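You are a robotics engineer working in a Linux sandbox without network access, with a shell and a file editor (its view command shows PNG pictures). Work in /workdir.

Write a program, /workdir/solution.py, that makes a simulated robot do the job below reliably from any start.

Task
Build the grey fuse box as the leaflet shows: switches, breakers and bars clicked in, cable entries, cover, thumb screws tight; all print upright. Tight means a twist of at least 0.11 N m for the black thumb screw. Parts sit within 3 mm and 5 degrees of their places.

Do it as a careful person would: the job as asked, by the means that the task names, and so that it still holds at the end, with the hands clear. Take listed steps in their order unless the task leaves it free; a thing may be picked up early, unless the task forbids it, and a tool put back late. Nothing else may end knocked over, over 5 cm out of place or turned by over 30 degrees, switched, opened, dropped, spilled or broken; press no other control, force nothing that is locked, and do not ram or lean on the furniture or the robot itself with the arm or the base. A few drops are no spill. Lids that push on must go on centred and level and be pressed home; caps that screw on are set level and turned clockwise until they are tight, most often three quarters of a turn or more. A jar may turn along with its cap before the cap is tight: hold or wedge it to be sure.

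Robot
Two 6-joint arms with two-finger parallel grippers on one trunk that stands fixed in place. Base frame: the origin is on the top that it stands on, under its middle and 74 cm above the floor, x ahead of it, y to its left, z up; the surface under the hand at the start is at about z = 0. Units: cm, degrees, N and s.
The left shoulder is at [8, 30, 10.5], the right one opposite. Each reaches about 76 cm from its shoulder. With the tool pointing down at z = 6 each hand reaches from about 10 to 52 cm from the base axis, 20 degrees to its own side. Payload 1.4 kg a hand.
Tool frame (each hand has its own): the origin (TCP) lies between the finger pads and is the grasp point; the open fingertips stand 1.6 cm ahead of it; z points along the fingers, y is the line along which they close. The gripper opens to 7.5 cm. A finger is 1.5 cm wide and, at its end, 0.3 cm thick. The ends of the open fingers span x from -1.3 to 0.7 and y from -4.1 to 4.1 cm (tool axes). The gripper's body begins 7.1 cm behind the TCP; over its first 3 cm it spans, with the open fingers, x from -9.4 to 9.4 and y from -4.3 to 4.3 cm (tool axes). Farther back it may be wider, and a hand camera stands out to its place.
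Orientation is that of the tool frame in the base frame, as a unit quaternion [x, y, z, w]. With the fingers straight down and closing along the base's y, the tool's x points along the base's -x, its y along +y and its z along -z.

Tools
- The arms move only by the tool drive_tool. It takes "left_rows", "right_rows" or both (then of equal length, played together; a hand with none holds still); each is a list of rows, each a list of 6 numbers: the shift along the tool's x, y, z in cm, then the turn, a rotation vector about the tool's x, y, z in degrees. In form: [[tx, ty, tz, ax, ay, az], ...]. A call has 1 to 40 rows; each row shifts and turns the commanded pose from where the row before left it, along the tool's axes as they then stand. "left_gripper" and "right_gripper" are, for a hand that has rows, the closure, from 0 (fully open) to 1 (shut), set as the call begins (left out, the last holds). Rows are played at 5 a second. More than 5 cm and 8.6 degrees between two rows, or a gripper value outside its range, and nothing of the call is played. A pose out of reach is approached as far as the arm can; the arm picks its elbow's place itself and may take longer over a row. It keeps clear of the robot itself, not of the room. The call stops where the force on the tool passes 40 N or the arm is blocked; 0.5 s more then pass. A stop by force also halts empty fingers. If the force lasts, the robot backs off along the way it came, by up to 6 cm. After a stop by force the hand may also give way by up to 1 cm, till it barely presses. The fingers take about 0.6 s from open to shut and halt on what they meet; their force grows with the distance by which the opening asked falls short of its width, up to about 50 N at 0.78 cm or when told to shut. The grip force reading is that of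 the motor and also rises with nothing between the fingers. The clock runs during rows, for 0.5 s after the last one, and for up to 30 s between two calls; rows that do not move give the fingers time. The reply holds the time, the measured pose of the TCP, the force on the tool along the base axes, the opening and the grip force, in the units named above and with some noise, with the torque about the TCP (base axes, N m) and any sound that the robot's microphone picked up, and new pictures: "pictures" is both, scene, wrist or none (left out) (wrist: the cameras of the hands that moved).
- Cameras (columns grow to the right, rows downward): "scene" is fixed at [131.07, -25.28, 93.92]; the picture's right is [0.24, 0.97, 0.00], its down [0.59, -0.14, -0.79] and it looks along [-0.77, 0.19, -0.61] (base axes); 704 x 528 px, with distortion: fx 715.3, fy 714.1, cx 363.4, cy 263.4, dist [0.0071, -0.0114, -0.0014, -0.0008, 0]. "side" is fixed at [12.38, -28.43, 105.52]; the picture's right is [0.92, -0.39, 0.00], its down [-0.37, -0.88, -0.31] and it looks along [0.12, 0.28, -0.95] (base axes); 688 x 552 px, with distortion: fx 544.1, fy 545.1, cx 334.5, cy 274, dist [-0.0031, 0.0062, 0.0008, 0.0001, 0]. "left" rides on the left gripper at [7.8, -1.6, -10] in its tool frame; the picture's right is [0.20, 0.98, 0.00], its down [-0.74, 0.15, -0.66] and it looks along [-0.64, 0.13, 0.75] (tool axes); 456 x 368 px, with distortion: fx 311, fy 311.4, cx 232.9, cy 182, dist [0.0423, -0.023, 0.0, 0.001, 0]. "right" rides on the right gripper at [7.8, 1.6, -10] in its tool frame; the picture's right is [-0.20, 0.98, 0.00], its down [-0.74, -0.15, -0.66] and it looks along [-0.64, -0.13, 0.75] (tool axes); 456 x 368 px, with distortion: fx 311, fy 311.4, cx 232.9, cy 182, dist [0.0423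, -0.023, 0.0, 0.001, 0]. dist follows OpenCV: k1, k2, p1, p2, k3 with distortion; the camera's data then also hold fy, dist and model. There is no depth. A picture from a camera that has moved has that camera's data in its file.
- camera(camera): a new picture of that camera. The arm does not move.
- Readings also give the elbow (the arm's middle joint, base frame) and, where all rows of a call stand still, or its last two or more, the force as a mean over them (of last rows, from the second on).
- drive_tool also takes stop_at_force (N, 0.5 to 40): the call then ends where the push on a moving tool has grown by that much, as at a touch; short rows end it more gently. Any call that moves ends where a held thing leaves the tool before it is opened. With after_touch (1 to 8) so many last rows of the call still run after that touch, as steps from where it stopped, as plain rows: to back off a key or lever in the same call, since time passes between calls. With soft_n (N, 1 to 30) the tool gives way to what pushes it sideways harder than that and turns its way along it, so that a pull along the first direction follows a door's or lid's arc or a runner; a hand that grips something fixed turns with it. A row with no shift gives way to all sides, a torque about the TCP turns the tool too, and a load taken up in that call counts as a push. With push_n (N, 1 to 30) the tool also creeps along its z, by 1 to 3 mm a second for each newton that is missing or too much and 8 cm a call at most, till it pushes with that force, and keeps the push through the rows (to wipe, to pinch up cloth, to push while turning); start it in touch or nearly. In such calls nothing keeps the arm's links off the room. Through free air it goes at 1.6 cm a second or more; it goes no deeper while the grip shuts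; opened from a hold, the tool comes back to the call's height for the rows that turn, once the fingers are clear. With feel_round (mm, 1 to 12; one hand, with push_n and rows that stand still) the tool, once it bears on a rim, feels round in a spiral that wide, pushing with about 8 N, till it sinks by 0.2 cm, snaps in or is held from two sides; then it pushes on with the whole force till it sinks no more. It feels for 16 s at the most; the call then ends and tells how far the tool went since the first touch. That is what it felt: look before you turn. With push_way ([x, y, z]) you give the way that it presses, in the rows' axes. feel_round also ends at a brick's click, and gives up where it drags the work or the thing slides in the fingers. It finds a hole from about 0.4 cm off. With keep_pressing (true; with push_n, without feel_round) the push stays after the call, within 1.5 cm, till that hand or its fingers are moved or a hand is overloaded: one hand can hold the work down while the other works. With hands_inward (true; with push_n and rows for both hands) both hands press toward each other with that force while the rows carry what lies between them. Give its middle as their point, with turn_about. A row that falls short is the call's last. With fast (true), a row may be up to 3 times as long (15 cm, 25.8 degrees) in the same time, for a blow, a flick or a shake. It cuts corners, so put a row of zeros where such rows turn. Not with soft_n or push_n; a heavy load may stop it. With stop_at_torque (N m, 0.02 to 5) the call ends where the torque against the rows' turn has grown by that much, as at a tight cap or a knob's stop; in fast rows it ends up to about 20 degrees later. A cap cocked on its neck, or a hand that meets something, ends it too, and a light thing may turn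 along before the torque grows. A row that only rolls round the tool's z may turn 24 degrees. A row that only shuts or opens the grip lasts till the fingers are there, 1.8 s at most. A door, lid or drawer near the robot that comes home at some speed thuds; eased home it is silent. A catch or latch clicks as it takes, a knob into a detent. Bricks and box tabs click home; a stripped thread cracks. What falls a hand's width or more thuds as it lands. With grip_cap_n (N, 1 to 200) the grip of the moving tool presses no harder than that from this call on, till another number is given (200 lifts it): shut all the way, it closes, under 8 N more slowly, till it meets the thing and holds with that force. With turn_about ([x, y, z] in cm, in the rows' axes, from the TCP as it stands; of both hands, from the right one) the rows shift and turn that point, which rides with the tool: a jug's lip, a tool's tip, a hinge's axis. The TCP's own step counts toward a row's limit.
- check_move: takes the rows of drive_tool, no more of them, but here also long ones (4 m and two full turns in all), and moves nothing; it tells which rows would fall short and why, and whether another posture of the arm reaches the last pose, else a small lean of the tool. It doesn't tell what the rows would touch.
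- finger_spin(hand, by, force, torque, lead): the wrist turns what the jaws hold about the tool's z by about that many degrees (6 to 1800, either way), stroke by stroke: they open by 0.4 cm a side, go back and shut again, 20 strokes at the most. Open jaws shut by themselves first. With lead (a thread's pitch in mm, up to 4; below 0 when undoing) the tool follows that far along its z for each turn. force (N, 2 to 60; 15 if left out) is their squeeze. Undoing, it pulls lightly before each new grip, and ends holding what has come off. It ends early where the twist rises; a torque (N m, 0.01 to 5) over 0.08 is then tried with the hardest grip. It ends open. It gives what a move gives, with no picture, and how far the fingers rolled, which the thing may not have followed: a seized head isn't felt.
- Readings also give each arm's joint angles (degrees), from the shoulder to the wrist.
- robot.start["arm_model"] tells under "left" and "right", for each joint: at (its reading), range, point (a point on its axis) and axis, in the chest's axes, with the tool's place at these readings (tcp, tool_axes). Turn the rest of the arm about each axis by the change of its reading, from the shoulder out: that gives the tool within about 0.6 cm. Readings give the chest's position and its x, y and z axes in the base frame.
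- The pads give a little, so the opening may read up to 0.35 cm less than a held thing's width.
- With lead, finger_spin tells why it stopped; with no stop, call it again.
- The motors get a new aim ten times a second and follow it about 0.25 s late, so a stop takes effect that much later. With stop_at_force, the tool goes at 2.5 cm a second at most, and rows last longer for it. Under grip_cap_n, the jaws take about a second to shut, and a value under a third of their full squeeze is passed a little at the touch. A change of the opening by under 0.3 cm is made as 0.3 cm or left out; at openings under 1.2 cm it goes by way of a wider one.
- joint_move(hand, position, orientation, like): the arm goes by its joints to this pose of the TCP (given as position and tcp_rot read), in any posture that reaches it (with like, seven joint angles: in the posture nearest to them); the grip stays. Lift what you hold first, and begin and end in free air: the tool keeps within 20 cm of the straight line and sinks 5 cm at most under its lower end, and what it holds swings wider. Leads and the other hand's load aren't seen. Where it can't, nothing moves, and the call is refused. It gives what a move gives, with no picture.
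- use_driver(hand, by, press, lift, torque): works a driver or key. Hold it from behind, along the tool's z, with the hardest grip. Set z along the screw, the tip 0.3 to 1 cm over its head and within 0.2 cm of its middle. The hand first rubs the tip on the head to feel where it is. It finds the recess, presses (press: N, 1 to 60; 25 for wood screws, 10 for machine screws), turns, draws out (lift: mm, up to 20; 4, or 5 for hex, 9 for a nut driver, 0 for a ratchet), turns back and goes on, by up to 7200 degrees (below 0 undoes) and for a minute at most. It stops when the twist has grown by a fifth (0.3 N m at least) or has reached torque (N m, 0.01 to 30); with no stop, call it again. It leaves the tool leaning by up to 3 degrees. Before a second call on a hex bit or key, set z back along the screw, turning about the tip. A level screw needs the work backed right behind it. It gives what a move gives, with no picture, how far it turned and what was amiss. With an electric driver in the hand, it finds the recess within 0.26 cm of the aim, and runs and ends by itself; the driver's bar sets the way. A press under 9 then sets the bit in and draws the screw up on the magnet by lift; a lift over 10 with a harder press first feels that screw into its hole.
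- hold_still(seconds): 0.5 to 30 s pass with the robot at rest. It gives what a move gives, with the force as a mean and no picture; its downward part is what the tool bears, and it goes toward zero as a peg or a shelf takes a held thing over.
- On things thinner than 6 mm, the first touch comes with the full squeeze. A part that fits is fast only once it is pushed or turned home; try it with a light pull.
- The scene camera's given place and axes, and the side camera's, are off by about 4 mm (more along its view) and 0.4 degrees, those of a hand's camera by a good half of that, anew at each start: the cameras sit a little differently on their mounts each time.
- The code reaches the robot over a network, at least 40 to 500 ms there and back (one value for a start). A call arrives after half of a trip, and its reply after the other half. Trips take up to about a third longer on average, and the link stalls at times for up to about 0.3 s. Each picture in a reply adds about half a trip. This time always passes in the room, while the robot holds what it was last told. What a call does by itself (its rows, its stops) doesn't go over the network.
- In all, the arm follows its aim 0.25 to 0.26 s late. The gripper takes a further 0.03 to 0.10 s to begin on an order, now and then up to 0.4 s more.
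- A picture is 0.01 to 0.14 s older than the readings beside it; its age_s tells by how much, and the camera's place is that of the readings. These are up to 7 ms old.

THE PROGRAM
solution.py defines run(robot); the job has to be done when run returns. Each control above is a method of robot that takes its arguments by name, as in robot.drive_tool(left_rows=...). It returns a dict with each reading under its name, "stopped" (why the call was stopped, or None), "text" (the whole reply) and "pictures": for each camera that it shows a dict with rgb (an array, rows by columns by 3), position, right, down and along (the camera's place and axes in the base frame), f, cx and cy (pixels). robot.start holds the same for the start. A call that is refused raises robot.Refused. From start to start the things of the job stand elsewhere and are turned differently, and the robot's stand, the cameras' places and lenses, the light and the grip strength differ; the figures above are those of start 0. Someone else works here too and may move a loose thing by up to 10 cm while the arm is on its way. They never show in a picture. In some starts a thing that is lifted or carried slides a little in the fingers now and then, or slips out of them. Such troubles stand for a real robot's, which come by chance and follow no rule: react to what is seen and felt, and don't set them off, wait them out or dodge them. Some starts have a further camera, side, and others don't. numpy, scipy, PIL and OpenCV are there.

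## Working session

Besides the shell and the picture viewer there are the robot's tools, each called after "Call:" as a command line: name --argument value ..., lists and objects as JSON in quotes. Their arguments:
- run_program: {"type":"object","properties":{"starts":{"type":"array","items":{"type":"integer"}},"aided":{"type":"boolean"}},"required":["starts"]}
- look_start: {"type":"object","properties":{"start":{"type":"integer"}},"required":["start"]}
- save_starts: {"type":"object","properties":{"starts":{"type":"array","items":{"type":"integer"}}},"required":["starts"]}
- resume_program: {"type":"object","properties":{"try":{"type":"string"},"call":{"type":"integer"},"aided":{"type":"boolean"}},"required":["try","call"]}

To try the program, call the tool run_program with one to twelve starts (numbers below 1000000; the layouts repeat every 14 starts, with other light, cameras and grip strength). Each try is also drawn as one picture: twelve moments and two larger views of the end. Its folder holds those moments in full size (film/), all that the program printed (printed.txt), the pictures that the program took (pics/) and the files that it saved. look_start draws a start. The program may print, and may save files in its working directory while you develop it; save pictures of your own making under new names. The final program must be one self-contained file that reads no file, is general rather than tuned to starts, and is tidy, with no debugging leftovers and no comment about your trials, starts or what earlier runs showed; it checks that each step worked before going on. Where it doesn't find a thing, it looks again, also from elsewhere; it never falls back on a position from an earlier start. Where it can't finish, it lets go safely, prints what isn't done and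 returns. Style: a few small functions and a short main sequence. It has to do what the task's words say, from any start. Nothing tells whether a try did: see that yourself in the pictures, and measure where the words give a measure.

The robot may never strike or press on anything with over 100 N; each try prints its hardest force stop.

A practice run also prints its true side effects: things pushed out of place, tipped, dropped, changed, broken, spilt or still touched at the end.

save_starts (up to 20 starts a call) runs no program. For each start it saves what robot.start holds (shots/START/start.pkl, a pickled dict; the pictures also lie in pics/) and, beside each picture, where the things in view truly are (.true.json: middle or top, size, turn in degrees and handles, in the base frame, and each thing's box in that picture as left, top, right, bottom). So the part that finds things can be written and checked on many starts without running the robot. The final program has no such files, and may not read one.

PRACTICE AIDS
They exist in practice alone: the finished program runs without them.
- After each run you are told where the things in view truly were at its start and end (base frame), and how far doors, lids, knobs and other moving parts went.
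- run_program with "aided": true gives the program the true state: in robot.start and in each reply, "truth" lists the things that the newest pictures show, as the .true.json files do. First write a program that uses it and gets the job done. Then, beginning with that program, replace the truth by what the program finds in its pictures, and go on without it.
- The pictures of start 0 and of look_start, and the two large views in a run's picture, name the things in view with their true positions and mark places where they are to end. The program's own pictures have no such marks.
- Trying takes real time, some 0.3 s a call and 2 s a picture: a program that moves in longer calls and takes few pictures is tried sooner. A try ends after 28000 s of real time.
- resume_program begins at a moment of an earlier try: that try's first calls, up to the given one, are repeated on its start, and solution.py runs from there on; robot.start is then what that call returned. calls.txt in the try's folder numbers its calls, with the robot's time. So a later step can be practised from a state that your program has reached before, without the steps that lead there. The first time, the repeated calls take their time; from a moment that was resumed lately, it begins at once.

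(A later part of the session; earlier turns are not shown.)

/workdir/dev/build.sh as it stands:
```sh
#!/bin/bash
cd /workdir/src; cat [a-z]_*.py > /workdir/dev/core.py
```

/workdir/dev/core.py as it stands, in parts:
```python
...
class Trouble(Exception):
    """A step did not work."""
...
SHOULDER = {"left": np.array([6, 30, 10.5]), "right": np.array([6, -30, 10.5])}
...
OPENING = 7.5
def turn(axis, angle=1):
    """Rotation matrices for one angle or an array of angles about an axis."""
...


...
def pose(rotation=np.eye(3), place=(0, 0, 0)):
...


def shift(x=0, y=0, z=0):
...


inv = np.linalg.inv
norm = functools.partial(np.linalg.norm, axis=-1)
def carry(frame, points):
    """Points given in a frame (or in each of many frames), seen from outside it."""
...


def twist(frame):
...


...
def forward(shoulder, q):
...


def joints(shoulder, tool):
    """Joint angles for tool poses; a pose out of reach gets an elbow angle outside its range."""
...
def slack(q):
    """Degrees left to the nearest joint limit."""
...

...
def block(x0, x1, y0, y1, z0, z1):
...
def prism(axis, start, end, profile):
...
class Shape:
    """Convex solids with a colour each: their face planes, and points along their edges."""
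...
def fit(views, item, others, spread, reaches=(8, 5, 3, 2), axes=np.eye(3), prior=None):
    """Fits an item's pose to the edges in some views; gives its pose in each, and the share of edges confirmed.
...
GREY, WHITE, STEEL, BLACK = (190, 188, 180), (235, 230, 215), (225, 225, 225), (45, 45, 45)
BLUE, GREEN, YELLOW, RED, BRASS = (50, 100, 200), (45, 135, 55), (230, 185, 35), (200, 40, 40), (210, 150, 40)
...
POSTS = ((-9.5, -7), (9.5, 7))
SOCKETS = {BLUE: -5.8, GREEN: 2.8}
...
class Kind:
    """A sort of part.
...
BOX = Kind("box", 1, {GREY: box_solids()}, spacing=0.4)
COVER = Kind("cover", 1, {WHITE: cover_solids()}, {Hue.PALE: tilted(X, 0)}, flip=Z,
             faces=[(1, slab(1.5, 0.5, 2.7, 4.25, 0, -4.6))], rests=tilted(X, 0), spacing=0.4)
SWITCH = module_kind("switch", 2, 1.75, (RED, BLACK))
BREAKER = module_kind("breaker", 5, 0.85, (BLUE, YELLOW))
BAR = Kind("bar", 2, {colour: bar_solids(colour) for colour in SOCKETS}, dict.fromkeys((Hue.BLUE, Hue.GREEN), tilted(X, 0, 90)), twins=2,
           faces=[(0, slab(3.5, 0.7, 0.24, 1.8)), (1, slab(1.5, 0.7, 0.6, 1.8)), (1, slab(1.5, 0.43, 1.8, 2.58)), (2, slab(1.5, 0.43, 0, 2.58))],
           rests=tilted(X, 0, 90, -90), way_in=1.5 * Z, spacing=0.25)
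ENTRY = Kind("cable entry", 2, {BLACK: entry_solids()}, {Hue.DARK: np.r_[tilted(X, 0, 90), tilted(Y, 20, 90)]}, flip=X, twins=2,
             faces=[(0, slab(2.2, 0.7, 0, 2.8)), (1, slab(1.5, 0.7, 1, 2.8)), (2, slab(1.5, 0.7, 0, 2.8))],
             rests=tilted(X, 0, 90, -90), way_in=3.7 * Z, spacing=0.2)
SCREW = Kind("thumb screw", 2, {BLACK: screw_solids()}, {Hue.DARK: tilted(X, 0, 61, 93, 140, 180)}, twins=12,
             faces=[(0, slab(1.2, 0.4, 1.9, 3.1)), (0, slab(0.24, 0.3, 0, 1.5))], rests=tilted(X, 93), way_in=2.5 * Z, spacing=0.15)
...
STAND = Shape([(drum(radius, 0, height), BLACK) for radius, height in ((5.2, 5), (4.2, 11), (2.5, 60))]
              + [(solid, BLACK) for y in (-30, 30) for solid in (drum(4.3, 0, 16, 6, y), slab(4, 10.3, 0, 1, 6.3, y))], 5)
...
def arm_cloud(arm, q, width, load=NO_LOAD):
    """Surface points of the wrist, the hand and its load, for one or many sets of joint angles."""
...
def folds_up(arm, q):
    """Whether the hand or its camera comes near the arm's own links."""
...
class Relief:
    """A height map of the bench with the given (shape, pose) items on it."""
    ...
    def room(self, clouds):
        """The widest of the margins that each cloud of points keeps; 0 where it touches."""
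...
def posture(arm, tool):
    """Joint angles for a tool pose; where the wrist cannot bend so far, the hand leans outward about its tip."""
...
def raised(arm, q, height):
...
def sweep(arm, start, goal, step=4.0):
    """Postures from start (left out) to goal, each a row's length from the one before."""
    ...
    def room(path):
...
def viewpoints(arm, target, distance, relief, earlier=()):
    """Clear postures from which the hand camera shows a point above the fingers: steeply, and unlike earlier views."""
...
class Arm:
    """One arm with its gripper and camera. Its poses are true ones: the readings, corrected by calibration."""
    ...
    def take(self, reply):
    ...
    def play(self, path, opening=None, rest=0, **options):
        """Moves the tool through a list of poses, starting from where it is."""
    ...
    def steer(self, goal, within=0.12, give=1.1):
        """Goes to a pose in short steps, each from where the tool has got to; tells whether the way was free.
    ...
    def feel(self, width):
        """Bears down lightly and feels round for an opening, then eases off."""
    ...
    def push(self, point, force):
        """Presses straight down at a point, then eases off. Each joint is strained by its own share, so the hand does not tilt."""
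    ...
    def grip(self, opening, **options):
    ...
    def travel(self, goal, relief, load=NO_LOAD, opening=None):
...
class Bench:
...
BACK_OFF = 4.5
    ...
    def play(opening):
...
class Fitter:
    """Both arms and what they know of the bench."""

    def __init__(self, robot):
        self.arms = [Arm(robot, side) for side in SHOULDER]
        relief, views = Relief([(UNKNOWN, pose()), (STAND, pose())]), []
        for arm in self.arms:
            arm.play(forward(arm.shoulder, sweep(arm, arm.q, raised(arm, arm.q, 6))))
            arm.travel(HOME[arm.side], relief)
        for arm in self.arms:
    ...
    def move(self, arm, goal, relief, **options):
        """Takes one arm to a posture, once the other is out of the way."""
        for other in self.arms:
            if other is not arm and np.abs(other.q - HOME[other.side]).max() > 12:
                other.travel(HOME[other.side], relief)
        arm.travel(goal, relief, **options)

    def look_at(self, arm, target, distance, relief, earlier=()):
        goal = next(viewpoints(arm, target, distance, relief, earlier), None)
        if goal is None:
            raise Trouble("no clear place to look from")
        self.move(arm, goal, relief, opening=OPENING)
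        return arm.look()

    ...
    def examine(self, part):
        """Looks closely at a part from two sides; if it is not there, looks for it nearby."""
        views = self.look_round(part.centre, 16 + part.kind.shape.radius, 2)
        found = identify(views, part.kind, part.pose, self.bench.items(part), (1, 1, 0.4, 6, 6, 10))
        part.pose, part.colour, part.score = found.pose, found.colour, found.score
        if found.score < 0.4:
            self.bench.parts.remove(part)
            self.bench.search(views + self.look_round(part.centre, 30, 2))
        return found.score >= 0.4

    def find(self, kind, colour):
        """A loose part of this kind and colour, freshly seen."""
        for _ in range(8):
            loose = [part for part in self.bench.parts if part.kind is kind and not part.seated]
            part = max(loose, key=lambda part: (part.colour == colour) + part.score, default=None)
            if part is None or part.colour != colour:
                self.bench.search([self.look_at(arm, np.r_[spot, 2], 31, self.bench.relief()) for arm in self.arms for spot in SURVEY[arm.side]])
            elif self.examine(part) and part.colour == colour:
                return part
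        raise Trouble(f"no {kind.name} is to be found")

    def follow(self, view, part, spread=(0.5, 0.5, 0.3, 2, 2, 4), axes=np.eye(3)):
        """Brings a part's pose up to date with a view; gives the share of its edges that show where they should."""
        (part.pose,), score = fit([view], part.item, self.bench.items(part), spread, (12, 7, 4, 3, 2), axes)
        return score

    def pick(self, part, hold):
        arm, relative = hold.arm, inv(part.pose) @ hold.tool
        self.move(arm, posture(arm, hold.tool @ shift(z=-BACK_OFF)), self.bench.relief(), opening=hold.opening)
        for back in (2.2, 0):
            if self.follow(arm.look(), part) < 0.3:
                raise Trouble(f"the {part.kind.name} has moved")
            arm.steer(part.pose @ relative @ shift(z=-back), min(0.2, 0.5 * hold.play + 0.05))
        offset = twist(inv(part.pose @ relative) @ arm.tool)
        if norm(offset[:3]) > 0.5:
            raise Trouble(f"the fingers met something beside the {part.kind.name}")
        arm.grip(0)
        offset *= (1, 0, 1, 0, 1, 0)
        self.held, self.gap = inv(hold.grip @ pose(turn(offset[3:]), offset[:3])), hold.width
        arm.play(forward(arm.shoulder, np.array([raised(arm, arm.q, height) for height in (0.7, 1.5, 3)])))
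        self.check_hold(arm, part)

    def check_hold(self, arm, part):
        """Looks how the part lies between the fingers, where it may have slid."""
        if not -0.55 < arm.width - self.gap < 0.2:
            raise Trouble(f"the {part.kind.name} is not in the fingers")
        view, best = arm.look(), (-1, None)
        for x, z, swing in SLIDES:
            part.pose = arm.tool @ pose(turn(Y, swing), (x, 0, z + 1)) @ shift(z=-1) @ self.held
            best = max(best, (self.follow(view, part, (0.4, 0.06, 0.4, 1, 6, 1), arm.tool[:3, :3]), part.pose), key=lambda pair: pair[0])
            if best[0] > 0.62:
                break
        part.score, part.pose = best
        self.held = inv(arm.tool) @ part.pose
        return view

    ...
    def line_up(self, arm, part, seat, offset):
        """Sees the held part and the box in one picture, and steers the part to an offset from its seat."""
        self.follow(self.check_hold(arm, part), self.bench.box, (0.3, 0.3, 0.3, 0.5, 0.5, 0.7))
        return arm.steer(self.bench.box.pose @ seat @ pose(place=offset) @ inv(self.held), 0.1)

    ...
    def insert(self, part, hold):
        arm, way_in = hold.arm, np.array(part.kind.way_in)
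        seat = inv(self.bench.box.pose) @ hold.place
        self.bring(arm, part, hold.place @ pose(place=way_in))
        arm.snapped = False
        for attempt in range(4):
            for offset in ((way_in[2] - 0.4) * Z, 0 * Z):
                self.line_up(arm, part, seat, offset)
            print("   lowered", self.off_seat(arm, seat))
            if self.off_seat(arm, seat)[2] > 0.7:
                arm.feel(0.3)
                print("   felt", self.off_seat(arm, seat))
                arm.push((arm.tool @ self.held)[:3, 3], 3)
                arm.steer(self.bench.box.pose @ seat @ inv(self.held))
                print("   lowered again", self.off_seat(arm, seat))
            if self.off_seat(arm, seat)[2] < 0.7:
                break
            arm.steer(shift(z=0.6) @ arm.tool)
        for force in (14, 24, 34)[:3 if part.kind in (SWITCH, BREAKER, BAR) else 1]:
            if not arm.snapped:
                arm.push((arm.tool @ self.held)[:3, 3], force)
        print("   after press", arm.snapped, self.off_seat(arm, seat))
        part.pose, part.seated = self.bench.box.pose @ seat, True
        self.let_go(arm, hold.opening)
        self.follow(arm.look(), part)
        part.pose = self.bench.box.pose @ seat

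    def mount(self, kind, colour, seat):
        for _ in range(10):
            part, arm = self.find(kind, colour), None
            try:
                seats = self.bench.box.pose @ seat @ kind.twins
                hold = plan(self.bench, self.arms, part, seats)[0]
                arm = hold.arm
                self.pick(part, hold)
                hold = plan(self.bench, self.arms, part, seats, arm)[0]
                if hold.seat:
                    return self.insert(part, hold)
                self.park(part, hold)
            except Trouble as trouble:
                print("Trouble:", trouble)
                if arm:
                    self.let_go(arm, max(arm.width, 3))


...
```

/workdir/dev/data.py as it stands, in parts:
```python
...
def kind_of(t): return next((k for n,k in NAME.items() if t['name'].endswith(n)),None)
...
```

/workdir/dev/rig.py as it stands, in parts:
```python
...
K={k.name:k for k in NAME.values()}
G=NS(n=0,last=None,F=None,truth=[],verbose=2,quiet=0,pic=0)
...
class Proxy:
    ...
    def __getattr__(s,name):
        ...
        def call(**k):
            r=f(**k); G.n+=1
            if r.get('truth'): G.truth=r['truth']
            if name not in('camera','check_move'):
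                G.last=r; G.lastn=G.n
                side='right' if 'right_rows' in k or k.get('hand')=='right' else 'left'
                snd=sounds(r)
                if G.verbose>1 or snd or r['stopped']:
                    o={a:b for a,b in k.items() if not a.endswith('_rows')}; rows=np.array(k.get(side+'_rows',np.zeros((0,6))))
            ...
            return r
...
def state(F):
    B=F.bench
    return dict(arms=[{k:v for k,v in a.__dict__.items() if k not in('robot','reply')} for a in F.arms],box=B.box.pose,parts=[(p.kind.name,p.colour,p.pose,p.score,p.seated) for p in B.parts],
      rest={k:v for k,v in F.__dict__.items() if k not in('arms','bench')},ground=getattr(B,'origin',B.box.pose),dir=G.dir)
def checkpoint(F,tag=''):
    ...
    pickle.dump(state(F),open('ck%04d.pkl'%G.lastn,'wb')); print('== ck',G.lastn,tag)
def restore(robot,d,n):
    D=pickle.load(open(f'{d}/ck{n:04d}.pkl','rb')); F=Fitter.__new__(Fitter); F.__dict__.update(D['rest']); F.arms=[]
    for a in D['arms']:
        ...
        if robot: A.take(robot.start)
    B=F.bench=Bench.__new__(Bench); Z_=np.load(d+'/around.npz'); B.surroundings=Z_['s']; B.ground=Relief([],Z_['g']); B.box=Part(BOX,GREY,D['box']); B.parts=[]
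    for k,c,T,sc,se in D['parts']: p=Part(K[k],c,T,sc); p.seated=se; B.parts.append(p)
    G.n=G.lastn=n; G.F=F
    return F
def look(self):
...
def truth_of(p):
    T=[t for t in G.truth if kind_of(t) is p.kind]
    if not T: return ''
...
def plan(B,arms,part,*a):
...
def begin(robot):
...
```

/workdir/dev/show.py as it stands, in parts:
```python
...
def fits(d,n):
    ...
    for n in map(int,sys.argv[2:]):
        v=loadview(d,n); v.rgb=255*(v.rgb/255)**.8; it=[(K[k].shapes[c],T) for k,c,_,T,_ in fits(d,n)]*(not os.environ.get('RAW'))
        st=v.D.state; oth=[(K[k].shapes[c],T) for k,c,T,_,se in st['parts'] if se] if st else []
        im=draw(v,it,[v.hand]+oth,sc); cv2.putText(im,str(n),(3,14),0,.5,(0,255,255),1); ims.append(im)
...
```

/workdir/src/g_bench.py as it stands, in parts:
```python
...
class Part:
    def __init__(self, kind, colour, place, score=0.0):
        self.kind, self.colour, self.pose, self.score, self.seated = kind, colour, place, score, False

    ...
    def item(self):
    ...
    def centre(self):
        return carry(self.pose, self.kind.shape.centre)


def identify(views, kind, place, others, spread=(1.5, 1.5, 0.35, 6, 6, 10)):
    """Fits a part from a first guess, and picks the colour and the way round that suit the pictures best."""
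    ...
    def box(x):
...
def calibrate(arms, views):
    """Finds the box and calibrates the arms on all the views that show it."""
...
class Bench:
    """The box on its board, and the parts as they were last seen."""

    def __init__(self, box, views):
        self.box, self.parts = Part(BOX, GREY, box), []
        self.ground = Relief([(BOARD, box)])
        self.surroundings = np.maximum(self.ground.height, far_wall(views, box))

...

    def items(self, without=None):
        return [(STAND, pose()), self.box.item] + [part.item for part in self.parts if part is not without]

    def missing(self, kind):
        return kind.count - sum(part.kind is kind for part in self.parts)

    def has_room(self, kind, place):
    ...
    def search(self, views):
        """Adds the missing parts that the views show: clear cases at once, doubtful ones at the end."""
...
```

```bash
cd /workdir; python3 - <<'E'
import re
p='src/g_bench.py'; s=open(p).read()
s=s.replace("self.kind, self.colour, self.pose, self.score, self.seated = kind, colour, place, score, False","self.kind, self.colour, self.pose, self.score = kind, colour, place, score")
s=s.replace('''    """The box on its board, and the parts as they were last seen."""

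    def __init__(self, box, views):
        self.box, self.parts = Part(BOX, GREY, box), []
''','''    """The box with what is mounted in it, and the loose parts as they were last seen."""

    def __init__(self, box, views):
        self.box, self.parts, self.mounted = Part(BOX, GREY, box), [], []
''')
s=s.replace('''        return [(STAND, pose()), self.box.item] + [part.item for part in self.parts if part is not without]

    def missing(self, kind):
        return kind.count - sum(part.kind is kind for part in self.parts)
''','''        return [(STAND, pose())] + [part.item for part in [self.box] + self.parts if part is not without]

    def missing(self, kind):
        return kind.count - sum(part.kind is kind for part in self.parts + self.mounted)

    def join(self, part, seat):
        """Makes a part one with the box."""
        self.parts.remove(part)
        self.mounted.append(part)
        solids = self.box.kind.shape.solids + [(carry(seat, corners), colour) for corners, colour in part.item[0].solids]
        self.box.kind = Kind(BOX.name, 1, {GREY: solids}, spacing=0.5)
''')
s=s.replace('''        return carry(self.pose, self.kind.shape.centre)
''','''        return carry(self.pose, self.kind.shape.centre)
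''')
open(p,'w').write(s)
E
cat > src/i_job.py <<'E'

# ---------------------------------------------------------------- handling parts

UNKNOWN = Shape([(block(8, 58, -46, 48, 0, 9.3), GREY), (prism(1, -34, 20, [(50, 0), (64, 27), (80, 27), (80, 0)]), GREY)], 5)
HOME = {"left": np.array([20, -25, 105, 70, 0, 0]), "right": np.array([-20, -25, 105, 70, 0, 0])}
SURVEY = {"left": [(30, 36), (46, 36), (48, 20), (30, 20), (36, 3), (47, 4), (26, 2), (14, 14), (12, 0)],
          "right": [(16, -35), (30, -30), (44, -26), (52, -10), (34, 0), (24, -8), (20, -22), (12, -10)]}
SLIDES = [(0, 0, 0), (0, 0.5, 0), (0.5, 0, 0), (-0.5, 0, 0), (0, 0, 12), (0, 0, -12), (0.5, 0.5, 0), (-0.5, 0.5, 0), (0, 1, 0), (0, -0.5, 0)]


class Fitter:
    """Both arms and what they know of the bench."""

    def __init__(self, robot):
        self.arms = [Arm(robot, side) for side in SHOULDER]
        relief, views = Relief([(UNKNOWN, pose()), (STAND, pose())]), []
        for arm in self.arms:
            arm.play(forward(arm.shoulder, sweep(arm, arm.q, raised(arm, arm.q, 6))))
            arm.travel(HOME[arm.side], relief)
        for arm in self.arms:
            views += [self.look_at(arm, np.r_[spot, 2], 31, relief) for spot in SURVEY[arm.side]]
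            for count in range(3):
                views.append(self.look_at(arm, np.array([36, 1, 2]), 28, relief, views[len(views) - count:]))
        self.bench = Bench(calibrate(self.arms, views), views)
        self.bench.search(views)

    def move(self, arm, goal, relief, **options):
        """Takes one arm to a posture, once the other is out of the way."""
        for other in self.arms:
            if other is not arm and np.abs(other.q - HOME[other.side]).max() > 12:
                other.travel(HOME[other.side], relief)
        arm.travel(goal, relief, **options)

    def look_at(self, arm, target, distance, relief, earlier=()):
        goal = next(viewpoints(arm, target, distance, relief, earlier), None)
        if goal is None:
            raise Trouble("no clear place to look from")
        self.move(arm, goal, relief, opening=OPENING)
        return arm.look()

    def look_round(self, target, distance, count):
        arm, views, relief = self.arms[int(target[1] < 0)], [], self.bench.relief()
        for _ in range(count):
            views.append(self.look_at(arm, target, distance, relief, views))
        return views

    def examine(self, part):
        """Looks closely at a part from two sides; if it is not there, looks for it nearby."""
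        views = self.look_round(part.centre, 16 + part.kind.shape.radius, 2)
        found = identify(views, part.kind, part.pose, self.bench.items(part), (1, 1, 0.4, 6, 6, 10))
        part.pose, part.colour, part.score = found.pose, found.colour, found.score
        if found.score < 0.4:
            self.bench.parts.remove(part)
            self.bench.search(views + self.look_round(part.centre, 30, 2))
        return found.score >= 0.4

    def find(self, kind, colour):
        """A loose part of this kind and colour, freshly seen."""
        for _ in range(4):
            loose = [part for part in self.bench.parts if part.kind is kind]
            part = max(loose, key=lambda part: (part.colour == colour) + part.score, default=None)
            if part is None or part.colour != colour:
                self.bench.search([self.look_at(arm, np.r_[spot, 2], 31, self.bench.relief()) for arm in self.arms for spot in SURVEY[arm.side]])
            elif self.examine(part) and part.colour == colour:
                return part
        raise Trouble(f"no {kind.name} is to be found")

    def follow(self, view, part, spread=(0.5, 0.5, 0.3, 2, 2, 4), axes=np.eye(3)):
        """Brings a part's pose up to date with a view; gives the share of its edges that show where they should."""
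        (part.pose,), part.score = fit([view], part.item, self.bench.items(part), spread, (12, 7, 4, 3, 2), axes)
        return part.score

    def pick(self, part, hold):
        arm, relative = hold.arm, inv(part.pose) @ hold.tool
        self.move(arm, posture(arm, hold.tool @ shift(z=-BACK_OFF)), self.bench.relief(), opening=hold.opening)
        for back in (2.2, 0):
            if self.follow(arm.look(), part) < 0.3:
                raise Trouble(f"the {part.kind.name} has moved")
            arm.steer(part.pose @ relative @ shift(z=-back), min(0.2, 0.5 * hold.play + 0.05))
        offset = twist(inv(part.pose @ relative) @ arm.tool)
        if norm(offset[:3]) > 0.5:
            raise Trouble(f"the fingers met something beside the {part.kind.name}")
        arm.grip(0)
        offset *= (1, 0, 1, 0, 1, 0)
        self.held, self.gap = inv(hold.grip @ pose(turn(offset[3:]), offset[:3])), hold.width
        arm.play(forward(arm.shoulder, np.array([raised(arm, arm.q, height) for height in (0.7, 1.5, 3)])))
        self.check_hold(arm, part)

    def check_hold(self, arm, part):
        """Looks how the part lies between the fingers, where it may have slid."""
        if not -0.55 < arm.width - self.gap < 0.2:
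            raise Trouble(f"the {part.kind.name} is not in the fingers")
        view, best = arm.look(), (-1, None)
        for x, z, swing in SLIDES:
            part.pose = arm.tool @ pose(turn(Y, swing), (x, 0, z + 1)) @ shift(z=-1) @ self.held
            best = max(best, (self.follow(view, part, (0.4, 0.06, 0.4, 1, 6, 1), arm.tool[:3, :3]), part.pose), key=lambda pair: pair[0])
            if best[0] > 0.62:
                break
        part.score, part.pose = best
        self.held = inv(arm.tool) @ part.pose
        return view

    def bring(self, arm, part, place):
        load = carry(self.held, part.kind.shape.points)
        self.move(arm, posture(arm, place @ inv(self.held)), self.bench.relief(part), load=load)

    def let_go(self, arm, opening):
        arm.grip(opening)
        arm.play(forward(arm.shoulder, np.array([posture(arm, arm.tool @ shift(z=-back)) for back in (1, 2, 3, BACK_OFF)])))

    def park(self, part, hold):
        arm = hold.arm
        self.bring(arm, part, shift(z=2) @ hold.place)
        self.check_hold(arm, part)
        arm.steer(shift(z=-0.6) @ hold.place @ inv(self.held), give=0.8)
        part.pose = arm.tool @ self.held
        self.let_go(arm, hold.opening)

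    def line_up(self, arm, part, seat, offset):
        """Sees the held part and the box in one picture, and steers the part to an offset from its seat."""
        self.follow(self.check_hold(arm, part), self.bench.box, (0.3, 0.3, 0.3, 0.5, 0.5, 0.7))
        return arm.steer(self.bench.box.pose @ seat @ pose(place=offset) @ inv(self.held), 0.1)

    def off_seat(self, arm, seat):
        return twist(inv(self.bench.box.pose @ seat) @ arm.tool @ self.held)

    def insert(self, part, hold):
        arm, way_in = hold.arm, np.array(part.kind.way_in)
        seat = inv(self.bench.box.pose) @ hold.place
        seat = self.seat @ min(part.kind.twins, key=lambda twin: np.abs(self.seat @ twin - seat).max())
        self.bring(arm, part, hold.place @ pose(place=way_in))
        arm.snapped = False
        near = 1.0 if part.kind is SCREW else 0.7
        for attempt in range(3):
            for offset in ((way_in[2] - 0.4) * Z, 0 * Z):
                self.line_up(arm, part, seat, offset)
            print("   lowered", self.off_seat(arm, seat))
            if self.off_seat(arm, seat)[2] > near:
                arm.feel(0.3)
                print("   felt", self.off_seat(arm, seat))
                arm.push((arm.tool @ self.held)[:3, 3], 3)
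                arm.steer(self.bench.box.pose @ seat @ inv(self.held))
                print("   lowered again", self.off_seat(arm, seat))
            if self.off_seat(arm, seat)[2] < near + 0.3 * (part.kind is SCREW) or attempt == 2:
                break
            arm.steer(shift(z=0.6) @ arm.tool)
        for force in (14, 24, 34)[:3 if part.kind in (SWITCH, BREAKER, BAR) else 0 if part.kind is SCREW else 1]:
            if not arm.snapped:
                arm.push((arm.tool @ self.held)[:3, 3], force)
        print("   after press", arm.snapped, self.off_seat(arm, seat))
        part.pose = arm.tool @ self.held
        self.let_go(arm, hold.opening)
        view = arm.look()
        self.follow(view, part)
        self.follow(view, self.bench.box, (0.3, 0.3, 0.3, 0.5, 0.5, 0.7))
        print("   seen", twist(inv(self.bench.box.pose @ seat) @ part.pose))
        if part.kind is not SCREW:
            self.bench.join(part, seat)
        return part

    def mount(self, kind, colour, seat):
        self.seat = seat
        for _ in range(8):
            part, arm = self.find(kind, colour), None
            try:
                seats = self.bench.box.pose @ seat @ kind.twins
                hold = plan(self.bench, self.arms, part, seats)[0]
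                arm = hold.arm
                self.pick(part, hold)
                hold = plan(self.bench, self.arms, part, seats, arm)[0]
                if hold.seat:
                    return self.insert(part, hold)
                self.park(part, hold)
            except Trouble as trouble:
                print("Trouble:", trouble)
                if arm:
                    self.let_go(arm, max(arm.width, 3))


MODULES = ((SWITCH, RED, -6.3), (SWITCH, BLACK, -2.7), *((BREAKER, BLUE if slot < 3 else YELLOW, 1.8 * slot) for slot in range(5)))
STEPS = ([(kind, colour, shift(x, 0, 0.7)) for kind, colour, x in MODULES] + [(BAR, colour, shift(x, 6.7, 0.4)) for colour, x in SOCKETS.items()]
         + [(ENTRY, BLACK, shift(x, -9.35, 0.8)) for x in (-4, 4)] + [(COVER, WHITE, shift(z=3.6))] + [(SCREW, BLACK, shift(*post, 4.8)) for post in POSTS])
E
python3 - <<'E'
p='/workdir/dev/rig.py'; s=open(p).read()
s=s.replace("parts=[(p.kind.name,p.colour,p.pose,p.score,p.seated) for p in B.parts],","parts=[(p.kind.name,p.colour,p.pose,p.score) for p in B.parts],mounted=[(p.kind.name,p.colour,p.seat) for p in B.mounted],")
s=s.replace('''    for k,c,T,sc,se in D['parts']: p=Part(K[k],c,T,sc); p.seated=se; B.parts.append(p)
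''','''    fill(B,D)
''')
s=s.replace('''def restore(''','''def fill(B,D):
    B.box=Part(BOX,GREY,D['box']); B.parts=[]; B.mounted=[]
    for k,c,seat in D.get('mounted',[]): B.parts.append(p:=Part(K[k],c,D['box']@seat)); B.join(p,seat)
    for k,c,T,sc,*_ in D['parts']: B.parts.append(Part(K[k],c,T,sc))
    return B
def bench_of(v): return fill(Bench.__new__(Bench),v.D.state)
_join=Bench.join
def join(self,part,seat): part.seat=seat; _join(self,part,seat)
Bench.join=join
def restore(''')
s=s.replace("T=[t for t in G.truth if kind_of(t) is p.kind]","T=[t for t in G.truth if kind_of(t) is K[p.kind.name]]")
s=s.replace("            if name not in('camera','check_move'):","            if name=='finger_spin': print('   spin',k,r['text'].replace('\\n',' ; ')[:1500])\n            if name not in('camera','check_move'):")
open(p,'w').write(s)
p='/workdir/dev/show.py'; s=open(p).read()
s=s.replace("it=[(K[k].shapes[c],T) for k,c,_,T,_ in fits(d,n)]*(not os.environ.get('RAW'))","B=bench_of(v) if v.D.state else None; it=[((B.box.kind if k=='box' else K[k]).shapes[c],T) for k,c,_,T,_ in fits(d,n)]*(not os.environ.get('RAW'))")
s=s.replace("st=v.D.state; oth=[(K[k].shapes[c],T) for k,c,T,_,se in st['parts'] if se] if st else []","oth=[]")
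open(p,'w').write(s)
E
cat > dev/exp4.py <<'E'
from rig import *
def spin(F,part,robot):
    B=F.bench; relief=B.relief(part); spot=(B.box.pose@F.seat)[:3,3]
    best=[]
    for arm in F.arms:
        tools=pose(turn(Z,np.arange(0,360,10))@turn(X,180),spot+4.0*Z); q=joints(arm.shoulder,tools)
        ok=(slack(q-arm.offsets)>2)&(relief.room(arm_cloud(arm,q,3.6))>0.3)&~folds_up(arm,q)
        print(arm.side,''.join('#' if o else '.' for o in ok))
        run=[min([k for k in range(19) if not(ok[(i+k)%36] and ok[i-k])]+[18]) for i in range(36)]
        i=int(np.argmax(run)); best.append((run[i],arm.side,arm,tools[i]))
    _,_,arm,tool=max(best,key=lambda b:b[:2])
    F.move(arm,posture(arm,shift(z=4)@tool),B.relief(),opening=4.0)
    for back in(2,0):
        v=arm.look(); F.follow(v,B.box,(0.3,0.3,0.3,0.5,0.5,0.7)); F.follow(v,part)
        print('   screw off seat',twist(inv(B.box.pose@F.seat)@part.pose)[:3],'tilt',np.degrees(np.arccos(part.pose[2,2])))
        tool[:3,3]=carry(B.box.pose@F.seat,(0,0,0)); tool[2,3]=carry(part.pose,3.3*Z)[2]
        arm.steer(shift(z=back)@tool)
    checkpoint(F,'spin')
    for k in range(5):
        arm.take(robot.finger_spin(hand=arm.side,by=360,force=15,torque=0.14,lead=0.8))
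        v=arm.look(); F.follow(v,B.box,(0.3,0.3,0.3,0.5,0.5,0.7)); F.follow(v,part)
        print('   screw off seat',twist(inv(B.box.pose@F.seat)@part.pose)[:3])
        if 'tight' in arm.reply['text'] or 'twist' in arm.reply['text']: break
    F.let_go(arm,4.0); B.join(part,F.seat)
def run(robot):
    robot=begin(robot); F=G.F=Fitter(robot)
    for step in STEPS[9:]:
        try:
            p=F.mount(*step)
            if p and p.kind is SCREW: spin(F,p,robot)
        except Exception: traceback.print_exc(limit=-3,file=sys.stdout)
E
cat > solution.py <<'E'
import sys
sys.path.insert(0,'/workdir/dev')
def run(robot):
    import exp4; exp4.run(robot)
E
bash dev/build.sh; dev/py -c "
from rig import *
import time
B=Bench.__new__(Bench); fill(B,dict(box=pose(),parts=[]))
for k,c,s in STEPS:
    t=time.time(); B.parts.append(p:=Part(k,c,s)); B.join(p,s); print(k.name,len(B.box.kind.shape.planes),len(B.box.kind.shape.points),round(time.time()-t,2),end='; ')
"
```

```text
switch 290 2894 0.01; switch 368 3404 0.02; breaker 426 3762 0.02; breaker 484 4120 0.02; breaker 542 4478 0.02; breaker 600 4836 0.02; breaker 658 5194 0.03; bar 674 5376 0.03; bar 690 5558 0.03; cable entry 822 6048 0.03; cable entry 954 6538 0.04; cover 1033 8101 0.04; thumb screw 1071 8225 0.04; thumb screw 1109 8349 0.05; 
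```

Call:
run_program --starts '[197,199,201,202,203,205]' --aided true

```text
start 197: the program ran to its end; ended at 808 s after 338 calls; force stops 0; side effects: none; picture: runs/016_start197/film.png
truly, at the start (base frame, cm): black cable entry middle [22.5, -6.0, 2.6], turned -13.0 degrees; black cable entry middle [16.6, -5.3, 1.4], turned 131.0 degrees; white fuse box cover middle [39.5, -26.0, 3.3], turned -90.0 degrees; red main switch middle [41.5, 23.6, 5.0], turned -90.0 degrees; black trip switch middle [41.5, 16.6, 5.0], turned -90.0 degrees; blue circuit breaker middle [28.5, 15.6, 5.0], turned -90.0 degrees; blue circuit breaker middle [28.5, 25.2, 5.0], turned -90.0 degrees; blue circuit breaker middle [28.5, 30.0, 5.0], turned -90.0 degrees; yellow circuit breaker middle [28.5, 20.4, 5.0], turned -90.0 degrees; yellow circuit breaker middle [28.5, 34.8, 5.0], turned -90.0 degrees; blue neutral bar middle [49.7, 24.1, 1.9], turned -125.0 degrees; green earth bar middle [49.9, 33.3, 1.9], turned 3.0 degrees; black thumb screw middle [13.6, -12.1, 1.3], turned 14.0 degrees; black thumb screw middle [20.5, -24.2, 1.9], turned 28.0 degrees; grey fuse box middle [36.0, 0.0, 4.2], turned -90.0 degrees; fuse box kit board middle [36.0, 0.0, 1.5], turned -90.0 degrees
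truly, at the end (base frame, cm): black cable entry middle [38.6, -13.7, 3.4], turned -113.0 degrees; black cable entry middle [35.4, -21.0, 3.4], turned 66.0 degrees; white fuse box cover middle [45.7, -21.1, 6.9], turned -114.0 degrees; red main switch middle [41.5, 23.6, 5.0], turned -90.0 degrees; blue circuit breaker middle [28.5, 15.6, 5.0], turned -90.0 degrees; blue circuit breaker middle [28.5, 25.2, 5.0], turned -90.0 degrees; blue circuit breaker middle [28.5, 30.0, 5.0], turned -90.0 degrees; yellow circuit breaker middle [28.5, 20.4, 5.0], turned -90.0 degrees; yellow circuit breaker middle [28.5, 34.8, 5.0], turned -90.0 degrees; blue neutral bar middle [49.7, 24.1, 1.9], turned -125.0 degrees; green earth bar middle [49.9, 33.3, 1.9], turned 3.0 degrees; black thumb screw middle [43.0, -9.5, 8.1], turned 82.0 degrees; black thumb screw middle [20.4, -24.2, 1.9], turned 28.0 degrees; grey fuse box middle [45.6, -21.0, 4.2], turned -114.0 degrees; fuse box kit board middle [36.0, 0.0, 1.5], turned -90.0 degrees; fuse box leaflet middle [69.7, -1.9, 13.3], turned -74.0 degrees

start 199: the program ran to its end; ended at 455 s after 238 calls; force stops 0; side effects: none; picture: runs/016_start199/film.png
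truly, at the start (base frame, cm): black cable entry middle [13.3, -24.9, 1.4], turned -87.0 degrees; black cable entry middle [11.6, 12.5, 1.4], turned -116.0 degrees; white fuse box cover middle [34.5, -21.0, 3.3], turned -90.0 degrees; red main switch middle [36.5, 28.6, 5.0], turned -90.0 degrees; black trip switch middle [36.5, 21.6, 5.0], turned -90.0 degrees; blue circuit breaker middle [23.5, 20.6, 5.0], turned -90.0 degrees; blue circuit breaker middle [23.5, 30.2, 5.0], turned -90.0 degrees; blue circuit breaker middle [23.5, 35.0, 5.0], turned -90.0 degrees; yellow circuit breaker middle [23.5, 25.4, 5.0], turned -90.0 degrees; yellow circuit breaker middle [23.5, 39.8, 5.0], turned -90.0 degrees; blue neutral bar middle [44.8, 36.1, 1.9], turned 54.0 degrees; green earth bar middle [34.8, 42.8, 1.9], turned 168.0 degrees; black thumb screw middle [15.3, -19.6, 1.6], turned -9.0 degrees; black thumb screw middle [13.3, 0.1, 0.9], turned -32.0 degrees; grey fuse box middle [31.0, 5.0, 4.2], turned -90.0 degrees; fuse box kit board middle [31.0, 5.0, 1.5], turned -90.0 degrees
truly, at the end (base frame, cm): black cable entry middle [13.6, -25.1, 0.7], turned -78.0 degrees; black cable entry middle [21.7, 9.0, 3.4], turned -90.0 degrees; white fuse box cover middle [30.4, 5.8, 6.9], turned -91.0 degrees; red main switch middle [36.5, 28.6, 5.0], turned -90.0 degrees; black trip switch middle [36.5, 21.6, 5.0], turned -90.0 degrees; blue circuit breaker middle [23.5, 20.6, 5.0], turned -90.0 degrees; blue circuit breaker middle [23.5, 30.2, 5.0], turned -90.0 degrees; blue circuit breaker middle [23.5, 35.0, 5.0], turned -90.0 degrees; yellow circuit breaker middle [23.5, 25.4, 5.0], turned -90.0 degrees; yellow circuit breaker middle [23.5, 39.8, 5.0], turned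 -90.0 degrees; blue neutral bar middle [44.8, 36.1, 1.9], turned 54.0 degrees; green earth bar middle [34.8, 42.8, 1.9], turned 168.0 degrees; black thumb screw middle [15.3, -19.6, 1.6], turned -9.0 degrees; black thumb screw middle [13.3, 0.1, 0.9], turned -32.0 degrees; grey fuse box middle [31.0, 5.0, 4.2], turned -90.0 degrees; fuse box kit board middle [31.0, 5.0, 1.5], turned -90.0 degrees

start 201: the program ran to its end; ended at 398 s after 222 calls; force stops 0; side effects: none; picture: runs/016_start201/film.png
truly, at the start (base frame, cm): black cable entry middle [20.1, 8.5, 0.7], turned -97.0 degrees; black cable entry middle [19.4, -30.3, 1.4], turned -55.0 degrees; white fuse box cover middle [41.5, -26.1, 3.3], turned -168.0 degrees; red main switch middle [41.5, 23.6, 5.0], turned -90.0 degrees; black trip switch middle [41.5, 16.6, 5.0], turned -90.0 degrees; blue circuit breaker middle [28.5, 15.6, 5.0], turned -90.0 degrees; blue circuit breaker middle [28.5, 25.2, 5.0], turned -90.0 degrees; blue circuit breaker middle [28.5, 30.0, 5.0], turned -90.0 degrees; yellow circuit breaker middle [28.5, 20.4, 5.0], turned -90.0 degrees; yellow circuit breaker middle [28.5, 34.8, 5.0], turned -90.0 degrees; blue neutral bar middle [48.0, 26.4, 1.9], turned 86.0 degrees; green earth bar middle [38.8, 36.5, 1.9], turned -38.0 degrees; black thumb screw middle [24.4, -24.7, 2.5], turned 125.0 degrees; black thumb screw middle [19.7, -2.8, 1.3], turned 39.0 degrees; grey fuse box middle [36.0, 0.0, 4.2], turned -90.0 degrees; fuse box kit board middle [36.0, 0.0, 1.5], turned -90.0 degrees
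truly, at the end (base frame, cm): black cable entry middle [20.1, 8.5, 0.7], turned -97.0 degrees; black cable entry middle [19.4, -30.3, 1.4], turned -55.0 degrees; white fuse box cover middle [35.9, 0.0, 6.9], turned -90.0 degrees; red main switch middle [41.5, 23.6, 5.0], turned -90.0 degrees; black trip switch middle [41.5, 16.6, 5.0], turned -90.0 degrees; blue circuit breaker middle [28.5, 15.6, 5.0], turned -90.0 degrees; blue circuit breaker middle [28.5, 25.2, 5.0], turned -90.0 degrees; blue circuit breaker middle [28.5, 30.0, 5.0], turned -90.0 degrees; yellow circuit breaker middle [28.5, 20.4, 5.0], turned -90.0 degrees; yellow circuit breaker middle [28.5, 34.8, 5.0], turned -90.0 degrees; blue neutral bar middle [48.0, 26.4, 1.9], turned 86.0 degrees; green earth bar middle [38.8, 36.5, 1.9], turned -38.0 degrees; black thumb screw middle [24.6, -24.6, 2.5], turned 52.0 degrees; black thumb screw middle [19.7, -2.8, 1.3], turned 39.0 degrees; fuse box kit board middle [36.0, 0.0, 1.5], turned -90.0 degrees; grey fuse box middle [36.0, 0.0, 4.2], turned -90.0 degrees

start 202: the program ran to its end; ended at 852 s after 357 calls; force stops 0; side effects: none; picture: runs/016_start202/film.png
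truly, at the start (base frame, cm): black cable entry middle [17.9, 0.9, 1.4], turned 109.0 degrees; black cable entry middle [22.5, -13.9, 2.6], turned 157.0 degrees; white fuse box cover middle [41.9, -28.6, 3.3], turned -176.0 degrees; red main switch middle [41.5, 23.6, 5.0], turned -90.0 degrees; black trip switch middle [41.5, 16.6, 5.0], turned -90.0 degrees; blue circuit breaker middle [28.5, 15.6, 5.0], turned -90.0 degrees; blue circuit breaker middle [28.5, 25.2, 5.0], turned -90.0 degrees; blue circuit breaker middle [28.5, 30.0, 5.0], turned -90.0 degrees; yellow circuit breaker middle [28.5, 20.4, 5.0], turned -90.0 degrees; yellow circuit breaker middle [28.5, 34.8, 5.0], turned -90.0 degrees; blue neutral bar middle [38.8, 30.0, 1.9], turned 28.0 degrees; green earth bar middle [46.8, 35.9, 1.9], turned 133.0 degrees; black thumb screw middle [17.9, -33.2, 0.9], turned 168.0 degrees; black thumb screw middle [16.8, -14.4, 1.3], turned 152.0 degrees; grey fuse box middle [36.0, 0.0, 4.2], turned -90.0 degrees; fuse box kit board middle [36.0, 0.0, 1.5], turned -90.0 degrees
truly, at the end (base frame, cm): black cable entry middle [37.3, -14.7, 3.4], turned 67.0 degrees; black cable entry middle [34.2, -22.1, 3.4], turned -113.0 degrees; white fuse box cover middle [44.7, -22.1, 6.9], turned -111.0 degrees; red main switch middle [41.5, 23.6, 5.0], turned -90.0 degrees; black trip switch middle [41.5, 16.6, 5.0], turned -90.0 degrees; blue circuit breaker middle [28.5, 15.6, 5.0], turned -90.0 degrees; blue circuit breaker middle [28.5, 25.2, 5.0], turned -90.0 degrees; blue circuit breaker middle [28.5, 30.0, 5.0], turned -90.0 degrees; yellow circuit breaker middle [28.5, 20.4, 5.0], turned -90.0 degrees; yellow circuit breaker middle [28.5, 34.8, 5.0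], turned -90.0 degrees; blue neutral bar middle [38.9, 30.0, 1.9], turned 28.0 degrees; green earth bar middle [46.8, 35.9, 1.9], turned 133.0 degrees; black thumb screw middle [17.9, -33.2, 0.9], turned 168.0 degrees; black thumb screw middle [41.6, -10.5, 8.1], turned 82.0 degrees; grey fuse box middle [44.3, -22.0, 4.2], turned -113.0 degrees; fuse box kit board middle [36.0, 0.0, 1.5], turned -90.0 degrees

start 203: the program ran to its end; ended at 570 s after 395 calls; force stops 0; side effects: none; picture: runs/016_start203/film.png
truly, at the start (base frame, cm): black cable entry middle [20.4, -12.2, 2.0], turned -131.0 degrees; black cable entry middle [22.3, 2.8, 2.6], turned 41.0 degrees; white fuse box cover middle [39.5, -26.0, 3.3], turned -90.0 degrees; red main switch middle [51.7, 26.0, 2.6], turned 0.0 degrees; black trip switch middle [38.3, 16.9, 3.0], turned 114.0 degrees; blue circuit breaker middle [28.5, 15.6, 5.0], turned -90.0 degrees; blue circuit breaker middle [28.5, 25.2, 5.0], turned -90.0 degrees; blue circuit breaker middle [28.5, 30.0, 5.0], turned -90.0 degrees; yellow circuit breaker middle [28.5, 20.4, 5.0], turned -90.0 degrees; yellow circuit breaker middle [28.5, 34.8, 5.0], turned -90.0 degrees; blue neutral bar middle [39.1, 29.8, 1.9], turned 168.0 degrees; green earth bar middle [47.8, 35.5, 1.9], turned -164.0 degrees; black thumb screw middle [25.0, -24.8, 2.5], turned 48.0 degrees; black thumb screw middle [21.8, -19.9, 1.5], turned -170.0 degrees; fuse box leaflet middle [62.9, -9.1, 13.3], turned -88.0 degrees; grey fuse box middle [36.0, 0.0, 4.2], turned -90.0 degrees
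truly, at the end (base frame, cm): black cable entry middle [26.1, -4.1, 3.7], turned 0.0 degrees; black cable entry middle [26.8, 3.9, 3.4], turned 90.0 degrees; white fuse box cover middle [36.6, -0.2, 6.9], turned -91.0 degrees; red main switch middle [51.8, 26.0, 2.6], turned 0.0 degrees; black trip switch middle [38.4, 16.9, 3.0], turned 115.0 degrees; blue circuit breaker middle [28.5, 15.6, 5.0], turned -90.0 degrees; blue circuit breaker middle [28.5, 25.2, 5.0], turned -90.0 degrees; blue circuit breaker middle [28.5, 30.0, 5.0], turned -90.0 degrees; yellow circuit breaker middle [28.5, 20.4, 5.0], turned -90.0 degrees; yellow circuit breaker middle [28.5, 34.8, 5.0], turned -90.0 degrees; blue neutral bar middle [39.1, 29.8, 1.9], turned 168.0 degrees; green earth bar middle [47.9, 35.5, 1.9], turned -164.0 degrees; black thumb screw middle [32.2, -28.7, 2.5], turned -3.0 degrees; black thumb screw middle [32.0, 13.5, 2.8], turned 83.0 degrees; fuse box kit board middle [36.0, 0.0, 1.5], turned -90.0 degrees; grey fuse box middle [36.1, -0.1, 4.2], turned -90.0 degrees

start 205: the program ran to its end; ended at 681 s after 429 calls; force stops 0; side effects: none; picture: runs/016_start205/film.png
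truly, at the start (base frame, cm): black cable entry middle [18.9, -6.6, 1.4], turned -5.0 degrees; black cable entry middle [17.2, -28.9, 1.4], turned 144.0 degrees; white fuse box cover middle [39.5, -21.0, 3.3], turned -90.0 degrees; red main switch middle [51.9, 27.5, 2.5], turned 0.0 degrees; black trip switch middle [51.3, 16.9, 2.7], turned 0.0 degrees; blue circuit breaker middle [28.5, 20.6, 5.0], turned -90.0 degrees; blue circuit breaker middle [28.5, 30.2, 5.0], turned -90.0 degrees; blue circuit breaker middle [28.5, 35.0, 5.0], turned -90.0 degrees; yellow circuit breaker middle [28.5, 25.4, 5.0], turned -90.0 degrees; yellow circuit breaker middle [28.5, 39.8, 5.0], turned -90.0 degrees; blue neutral bar middle [45.3, 35.1, 1.9], turned -24.0 degrees; green earth bar middle [36.4, 40.6, 1.9], turned -106.0 degrees; black thumb screw middle [20.0, -8.8, 1.3], turned 42.0 degrees; black thumb screw middle [25.7, -16.0, 2.5], turned -117.0 degrees; grey fuse box middle [36.0, 5.0, 4.2], turned -90.0 degrees; fuse box kit board middle [36.0, 5.0, 1.5], turned -90.0 degrees
truly, at the end (base frame, cm): black cable entry middle [26.7, 1.0, 3.4], turned -90.0 degrees; black cable entry middle [17.2, -28.9, 1.4], turned 144.0 degrees; white fuse box cover middle [36.4, 4.9, 6.9], turned -91.0 degrees; red main switch middle [52.0, 27.5, 2.5], turned 0.0 degrees; black trip switch middle [51.4, 16.9, 2.7], turned 0.0 degrees; blue circuit breaker middle [28.5, 20.6, 5.0], turned -90.0 degrees; blue circuit breaker middle [28.5, 30.2, 5.0], turned -90.0 degrees; blue circuit breaker middle [28.5, 35.0, 5.0], turned -90.0 degrees; yellow circuit breaker middle [28.5, 25.4, 5.0], turned -90.0 degrees; yellow circuit breaker middle [28.5, 39.8, 5.0], turned -90.0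 degrees; blue neutral bar middle [45.4, 35.1, 1.9], turned -24.0 degrees; green earth bar middle [36.4, 40.6, 1.9], turned -106.0 degrees; black thumb screw middle [42.5, -12.4, 2.1], turned -161.0 degrees; black thumb screw middle [28.8, 15.2, 8.3], turned -160.0 degrees; grey fuse box middle [36.1, 5.0, 4.2], turned -90.0 degrees; fuse box kit board middle [36.0, 5.0, 1.5], turned -90.0 degrees
```

```bash
cd /workdir; for s in 197; do grep -E "plan|press|lowered|felt|heard|Trouble|Error|examined|seen|spin|screw off|^left|^right" runs/016_start$s/log.txt | sed -E 's/(left|right)_[a-z_ ]+: \[[^]]*\] ; //g; s/(chest|left_|right_)[^;]*; //g' | cut -c1-420 | head -60; done
```

```text
 examined v55 black cable entry 0.55 [22.57 -5.8   2.76] moved [-0.12  0.08  0.16] t1 TRUE black cab [22.5, -6.0, 2.6] y-13 t0
 plan black cable entry c6 l w1.4 (23,-6 t1) T10 p1.0 | l w1.4 (27,4 t0) T10 p0.4
 plan black cable entry c5 l w1.5 (27,4 t0) T10 p0.6
   lowered [-0.2  -0.04  2.61  0.02  0.03 -0.02]
   felt [-0.01 -0.09  2.58  2.76 -1.64 -0.56]
   lowered again [-0.11  0.02  2.66  2.73 -1.32 -0.24]
   lowered [ 0.12 -0.06  2.7   0.18 -0.44 -0.02]
   felt [ 0.23  0.    2.67  2.72 -1.96 -0.09]
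   lowered again [ 0.12  0.01  2.75  2.7  -1.8   0.07]
   lowered [ 0.09 -0.01  0.   -0.18 -0.14  0.05]
   after press False [ 0.14 -0.09 -0.17 -0.02 -0.3   0.06]
   seen [ 0.05 -0.01 -0.17  0.03 -0.36  0.18]
 examined v120 black cable entry 0.70 [16.75 -5.05  1.43] moved [0.   0.09 0.09] t0 TRUE black cab [16.6, -5.3, 1.4] y131 t0
 plan black cable entry c6 r w1.4 (17,-5 t0) T10 p0.6 | r w1.4 (27,-4 t0) T10 p0.4
 plan black cable entry c5 r w1.5 (27,-4 t0) T10 p0.6
   lowered [-0.03  0.11  2.68 -0.01 -0.04 -0.42]
   felt [-0.01 -0.04  2.65 -1.97 -1.64 -1.14]
   lowered again [-0.08  0.07  2.73 -2.07 -1.73 -0.91]
   lowered [ 0.02  0.05 -0.   -0.16 -0.24  0.03]
   after press False [ 0.02  0.09 -0.08  0.43 -0.47  0.  ]
   seen [-0.01  0.02 -0.09  0.1  -0.39  0.02]
 examined v168 white cover 0.84 [ 39.55 -26.28   3.22] moved [ 0.05 -0.25  0.06] t0 TRUE white fus [39.5, -26.0, 3.3] y-90 t0
 plan white cover c7 r w1.0 (40,-26 t0) T10 p0.5 | r w1.0 (36,0 t0) T10 p0.5
 plan white cover c5 r w1.3 (36,0 t0) T10 p0.4
   lowered [-0.03  0.06 -0.   -0.08  0.03 -0.01]
   after press False [ 0.11 -0.02 -0.08 -0.17 -0.05 -0.16]
   seen [ 0.02 -0.02 -0.01 -0.14  0.07 -0.07]
 examined v202 black thumb screw 0.61 [ 20.28 -24.1    2.31] moved [-0.17  0.03  0.41] t141 TRUE black thu [20.5, -24.2, 1.9] y28 t138
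 plan black thumb screw c20 r w2.4 (20,-24 t141) T11 p0.2 | r w2.4 (18,28 t93) T37 p0.4 | l w2.4 (18,28 t93) T33 p0.4 | l w2.4 (29,10 t0) T60 p0.4
Trouble: the fingers met something beside the thumb screw
 examined v221 black thumb screw 0.43 [ 13.67 -11.96   1.59] moved [-0.05 -0.05  0.35] t94 TRUE black thu [13.6, -12.1, 1.3] y14 t93
 plan black thumb screw c13 r w2.4 (14,-12 t94) T34 p0.4 | r w2.4 (29,10 t0) T60 p0.4
 plan black thumb screw c8 r w2.6 (29,10 t0) T59 p0.4
   lowered [-0.09 -0.24  0.6  -1.08 -0.21 -0.54]
   after press False [-0.09 -0.24  0.6  -1.08 -0.21 -0.54]
   seen [ 0.03 -0.16  0.6  -0.67  0.02 -0.43]
left ..#########################.........
right ............###...................##
   screw off seat [-0.1  -0.03  0.66] tilt 0.8691262520512182
   screw off seat [-0.08  0.05  0.5 ] tilt 0.9987663343952372
== ck 264 spin
   spin {'hand': 'left', 'by': 360, 'force': 15, 'torque': 0.14, 'lead': 0.8} time_s: 414.5 ; fingers rolled: 103.0 ; strokes: 5
   screw off seat [-0.12  0.04  0.34]
   spin {'hand': 'left', 'by': 360, 'force': 15, 'torque': 0.14, 'lead': 0.8} time_s: 489.3 ; fingers rolled: 3.0 ; strokes: 3
   screw off seat [ 0.   -0.02  0.21]
   spin {'hand': 'left', 'by': 360, 'force': 15, 'torque': 0.14, 'lead': 0.8} time_s: 561.0 ; fingers rolled: 2.0 ; strokes: 2
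   screw off seat [-0.08 -0.16  0.19]
   spin {'hand': 'left', 'by': 360, 'force': 15, 'torque': 0.14, 'lead': 0.8} time_s: 629.3 ; fingers rolled: 2.0 ; strokes: 2 ; stopped: the grip shut on nothing
   screw off seat [-0.13 -0.15  0.32]
   spin {'hand': 'left', 'by': 360, 'force': 15, 'torque': 0.14, 'lead': 0.8} time_s: 631.6 ; fingers rolled: 0.0 ; strokes: 0 ; stopped: the jaws are shut, and hold nothing
   screw off seat [-0.13 -0.15  0.36]
 examined v279 black thumb screw 0.86 [29.48  9.66  8.16] moved [0.08 0.15 0.06] t3 TRUE black thu [29.0, 9.4, 8.1] y141 t0
 plan black thumb screw c10 r w2.4 (29,10 t3) T13 p0.6 | r w2.4 (43,-10 t1) T10 p0.4
 plan black thumb screw c7 r w2.6 (43,-10 t1) T11 p0.2
   lowered [-0.28 -0.    1.   -1.07  0.72  0.65]
   after press False [-0.28 -0.    1.   -1.07  0.72  0.65]
   seen [-0.03  0.24  0.73 -1.02  0.65  0.44]
left ....................................
right .........########........########...
   screw off seat [-0.06 -0.2   0.64] tilt 0.7782927857025271
```

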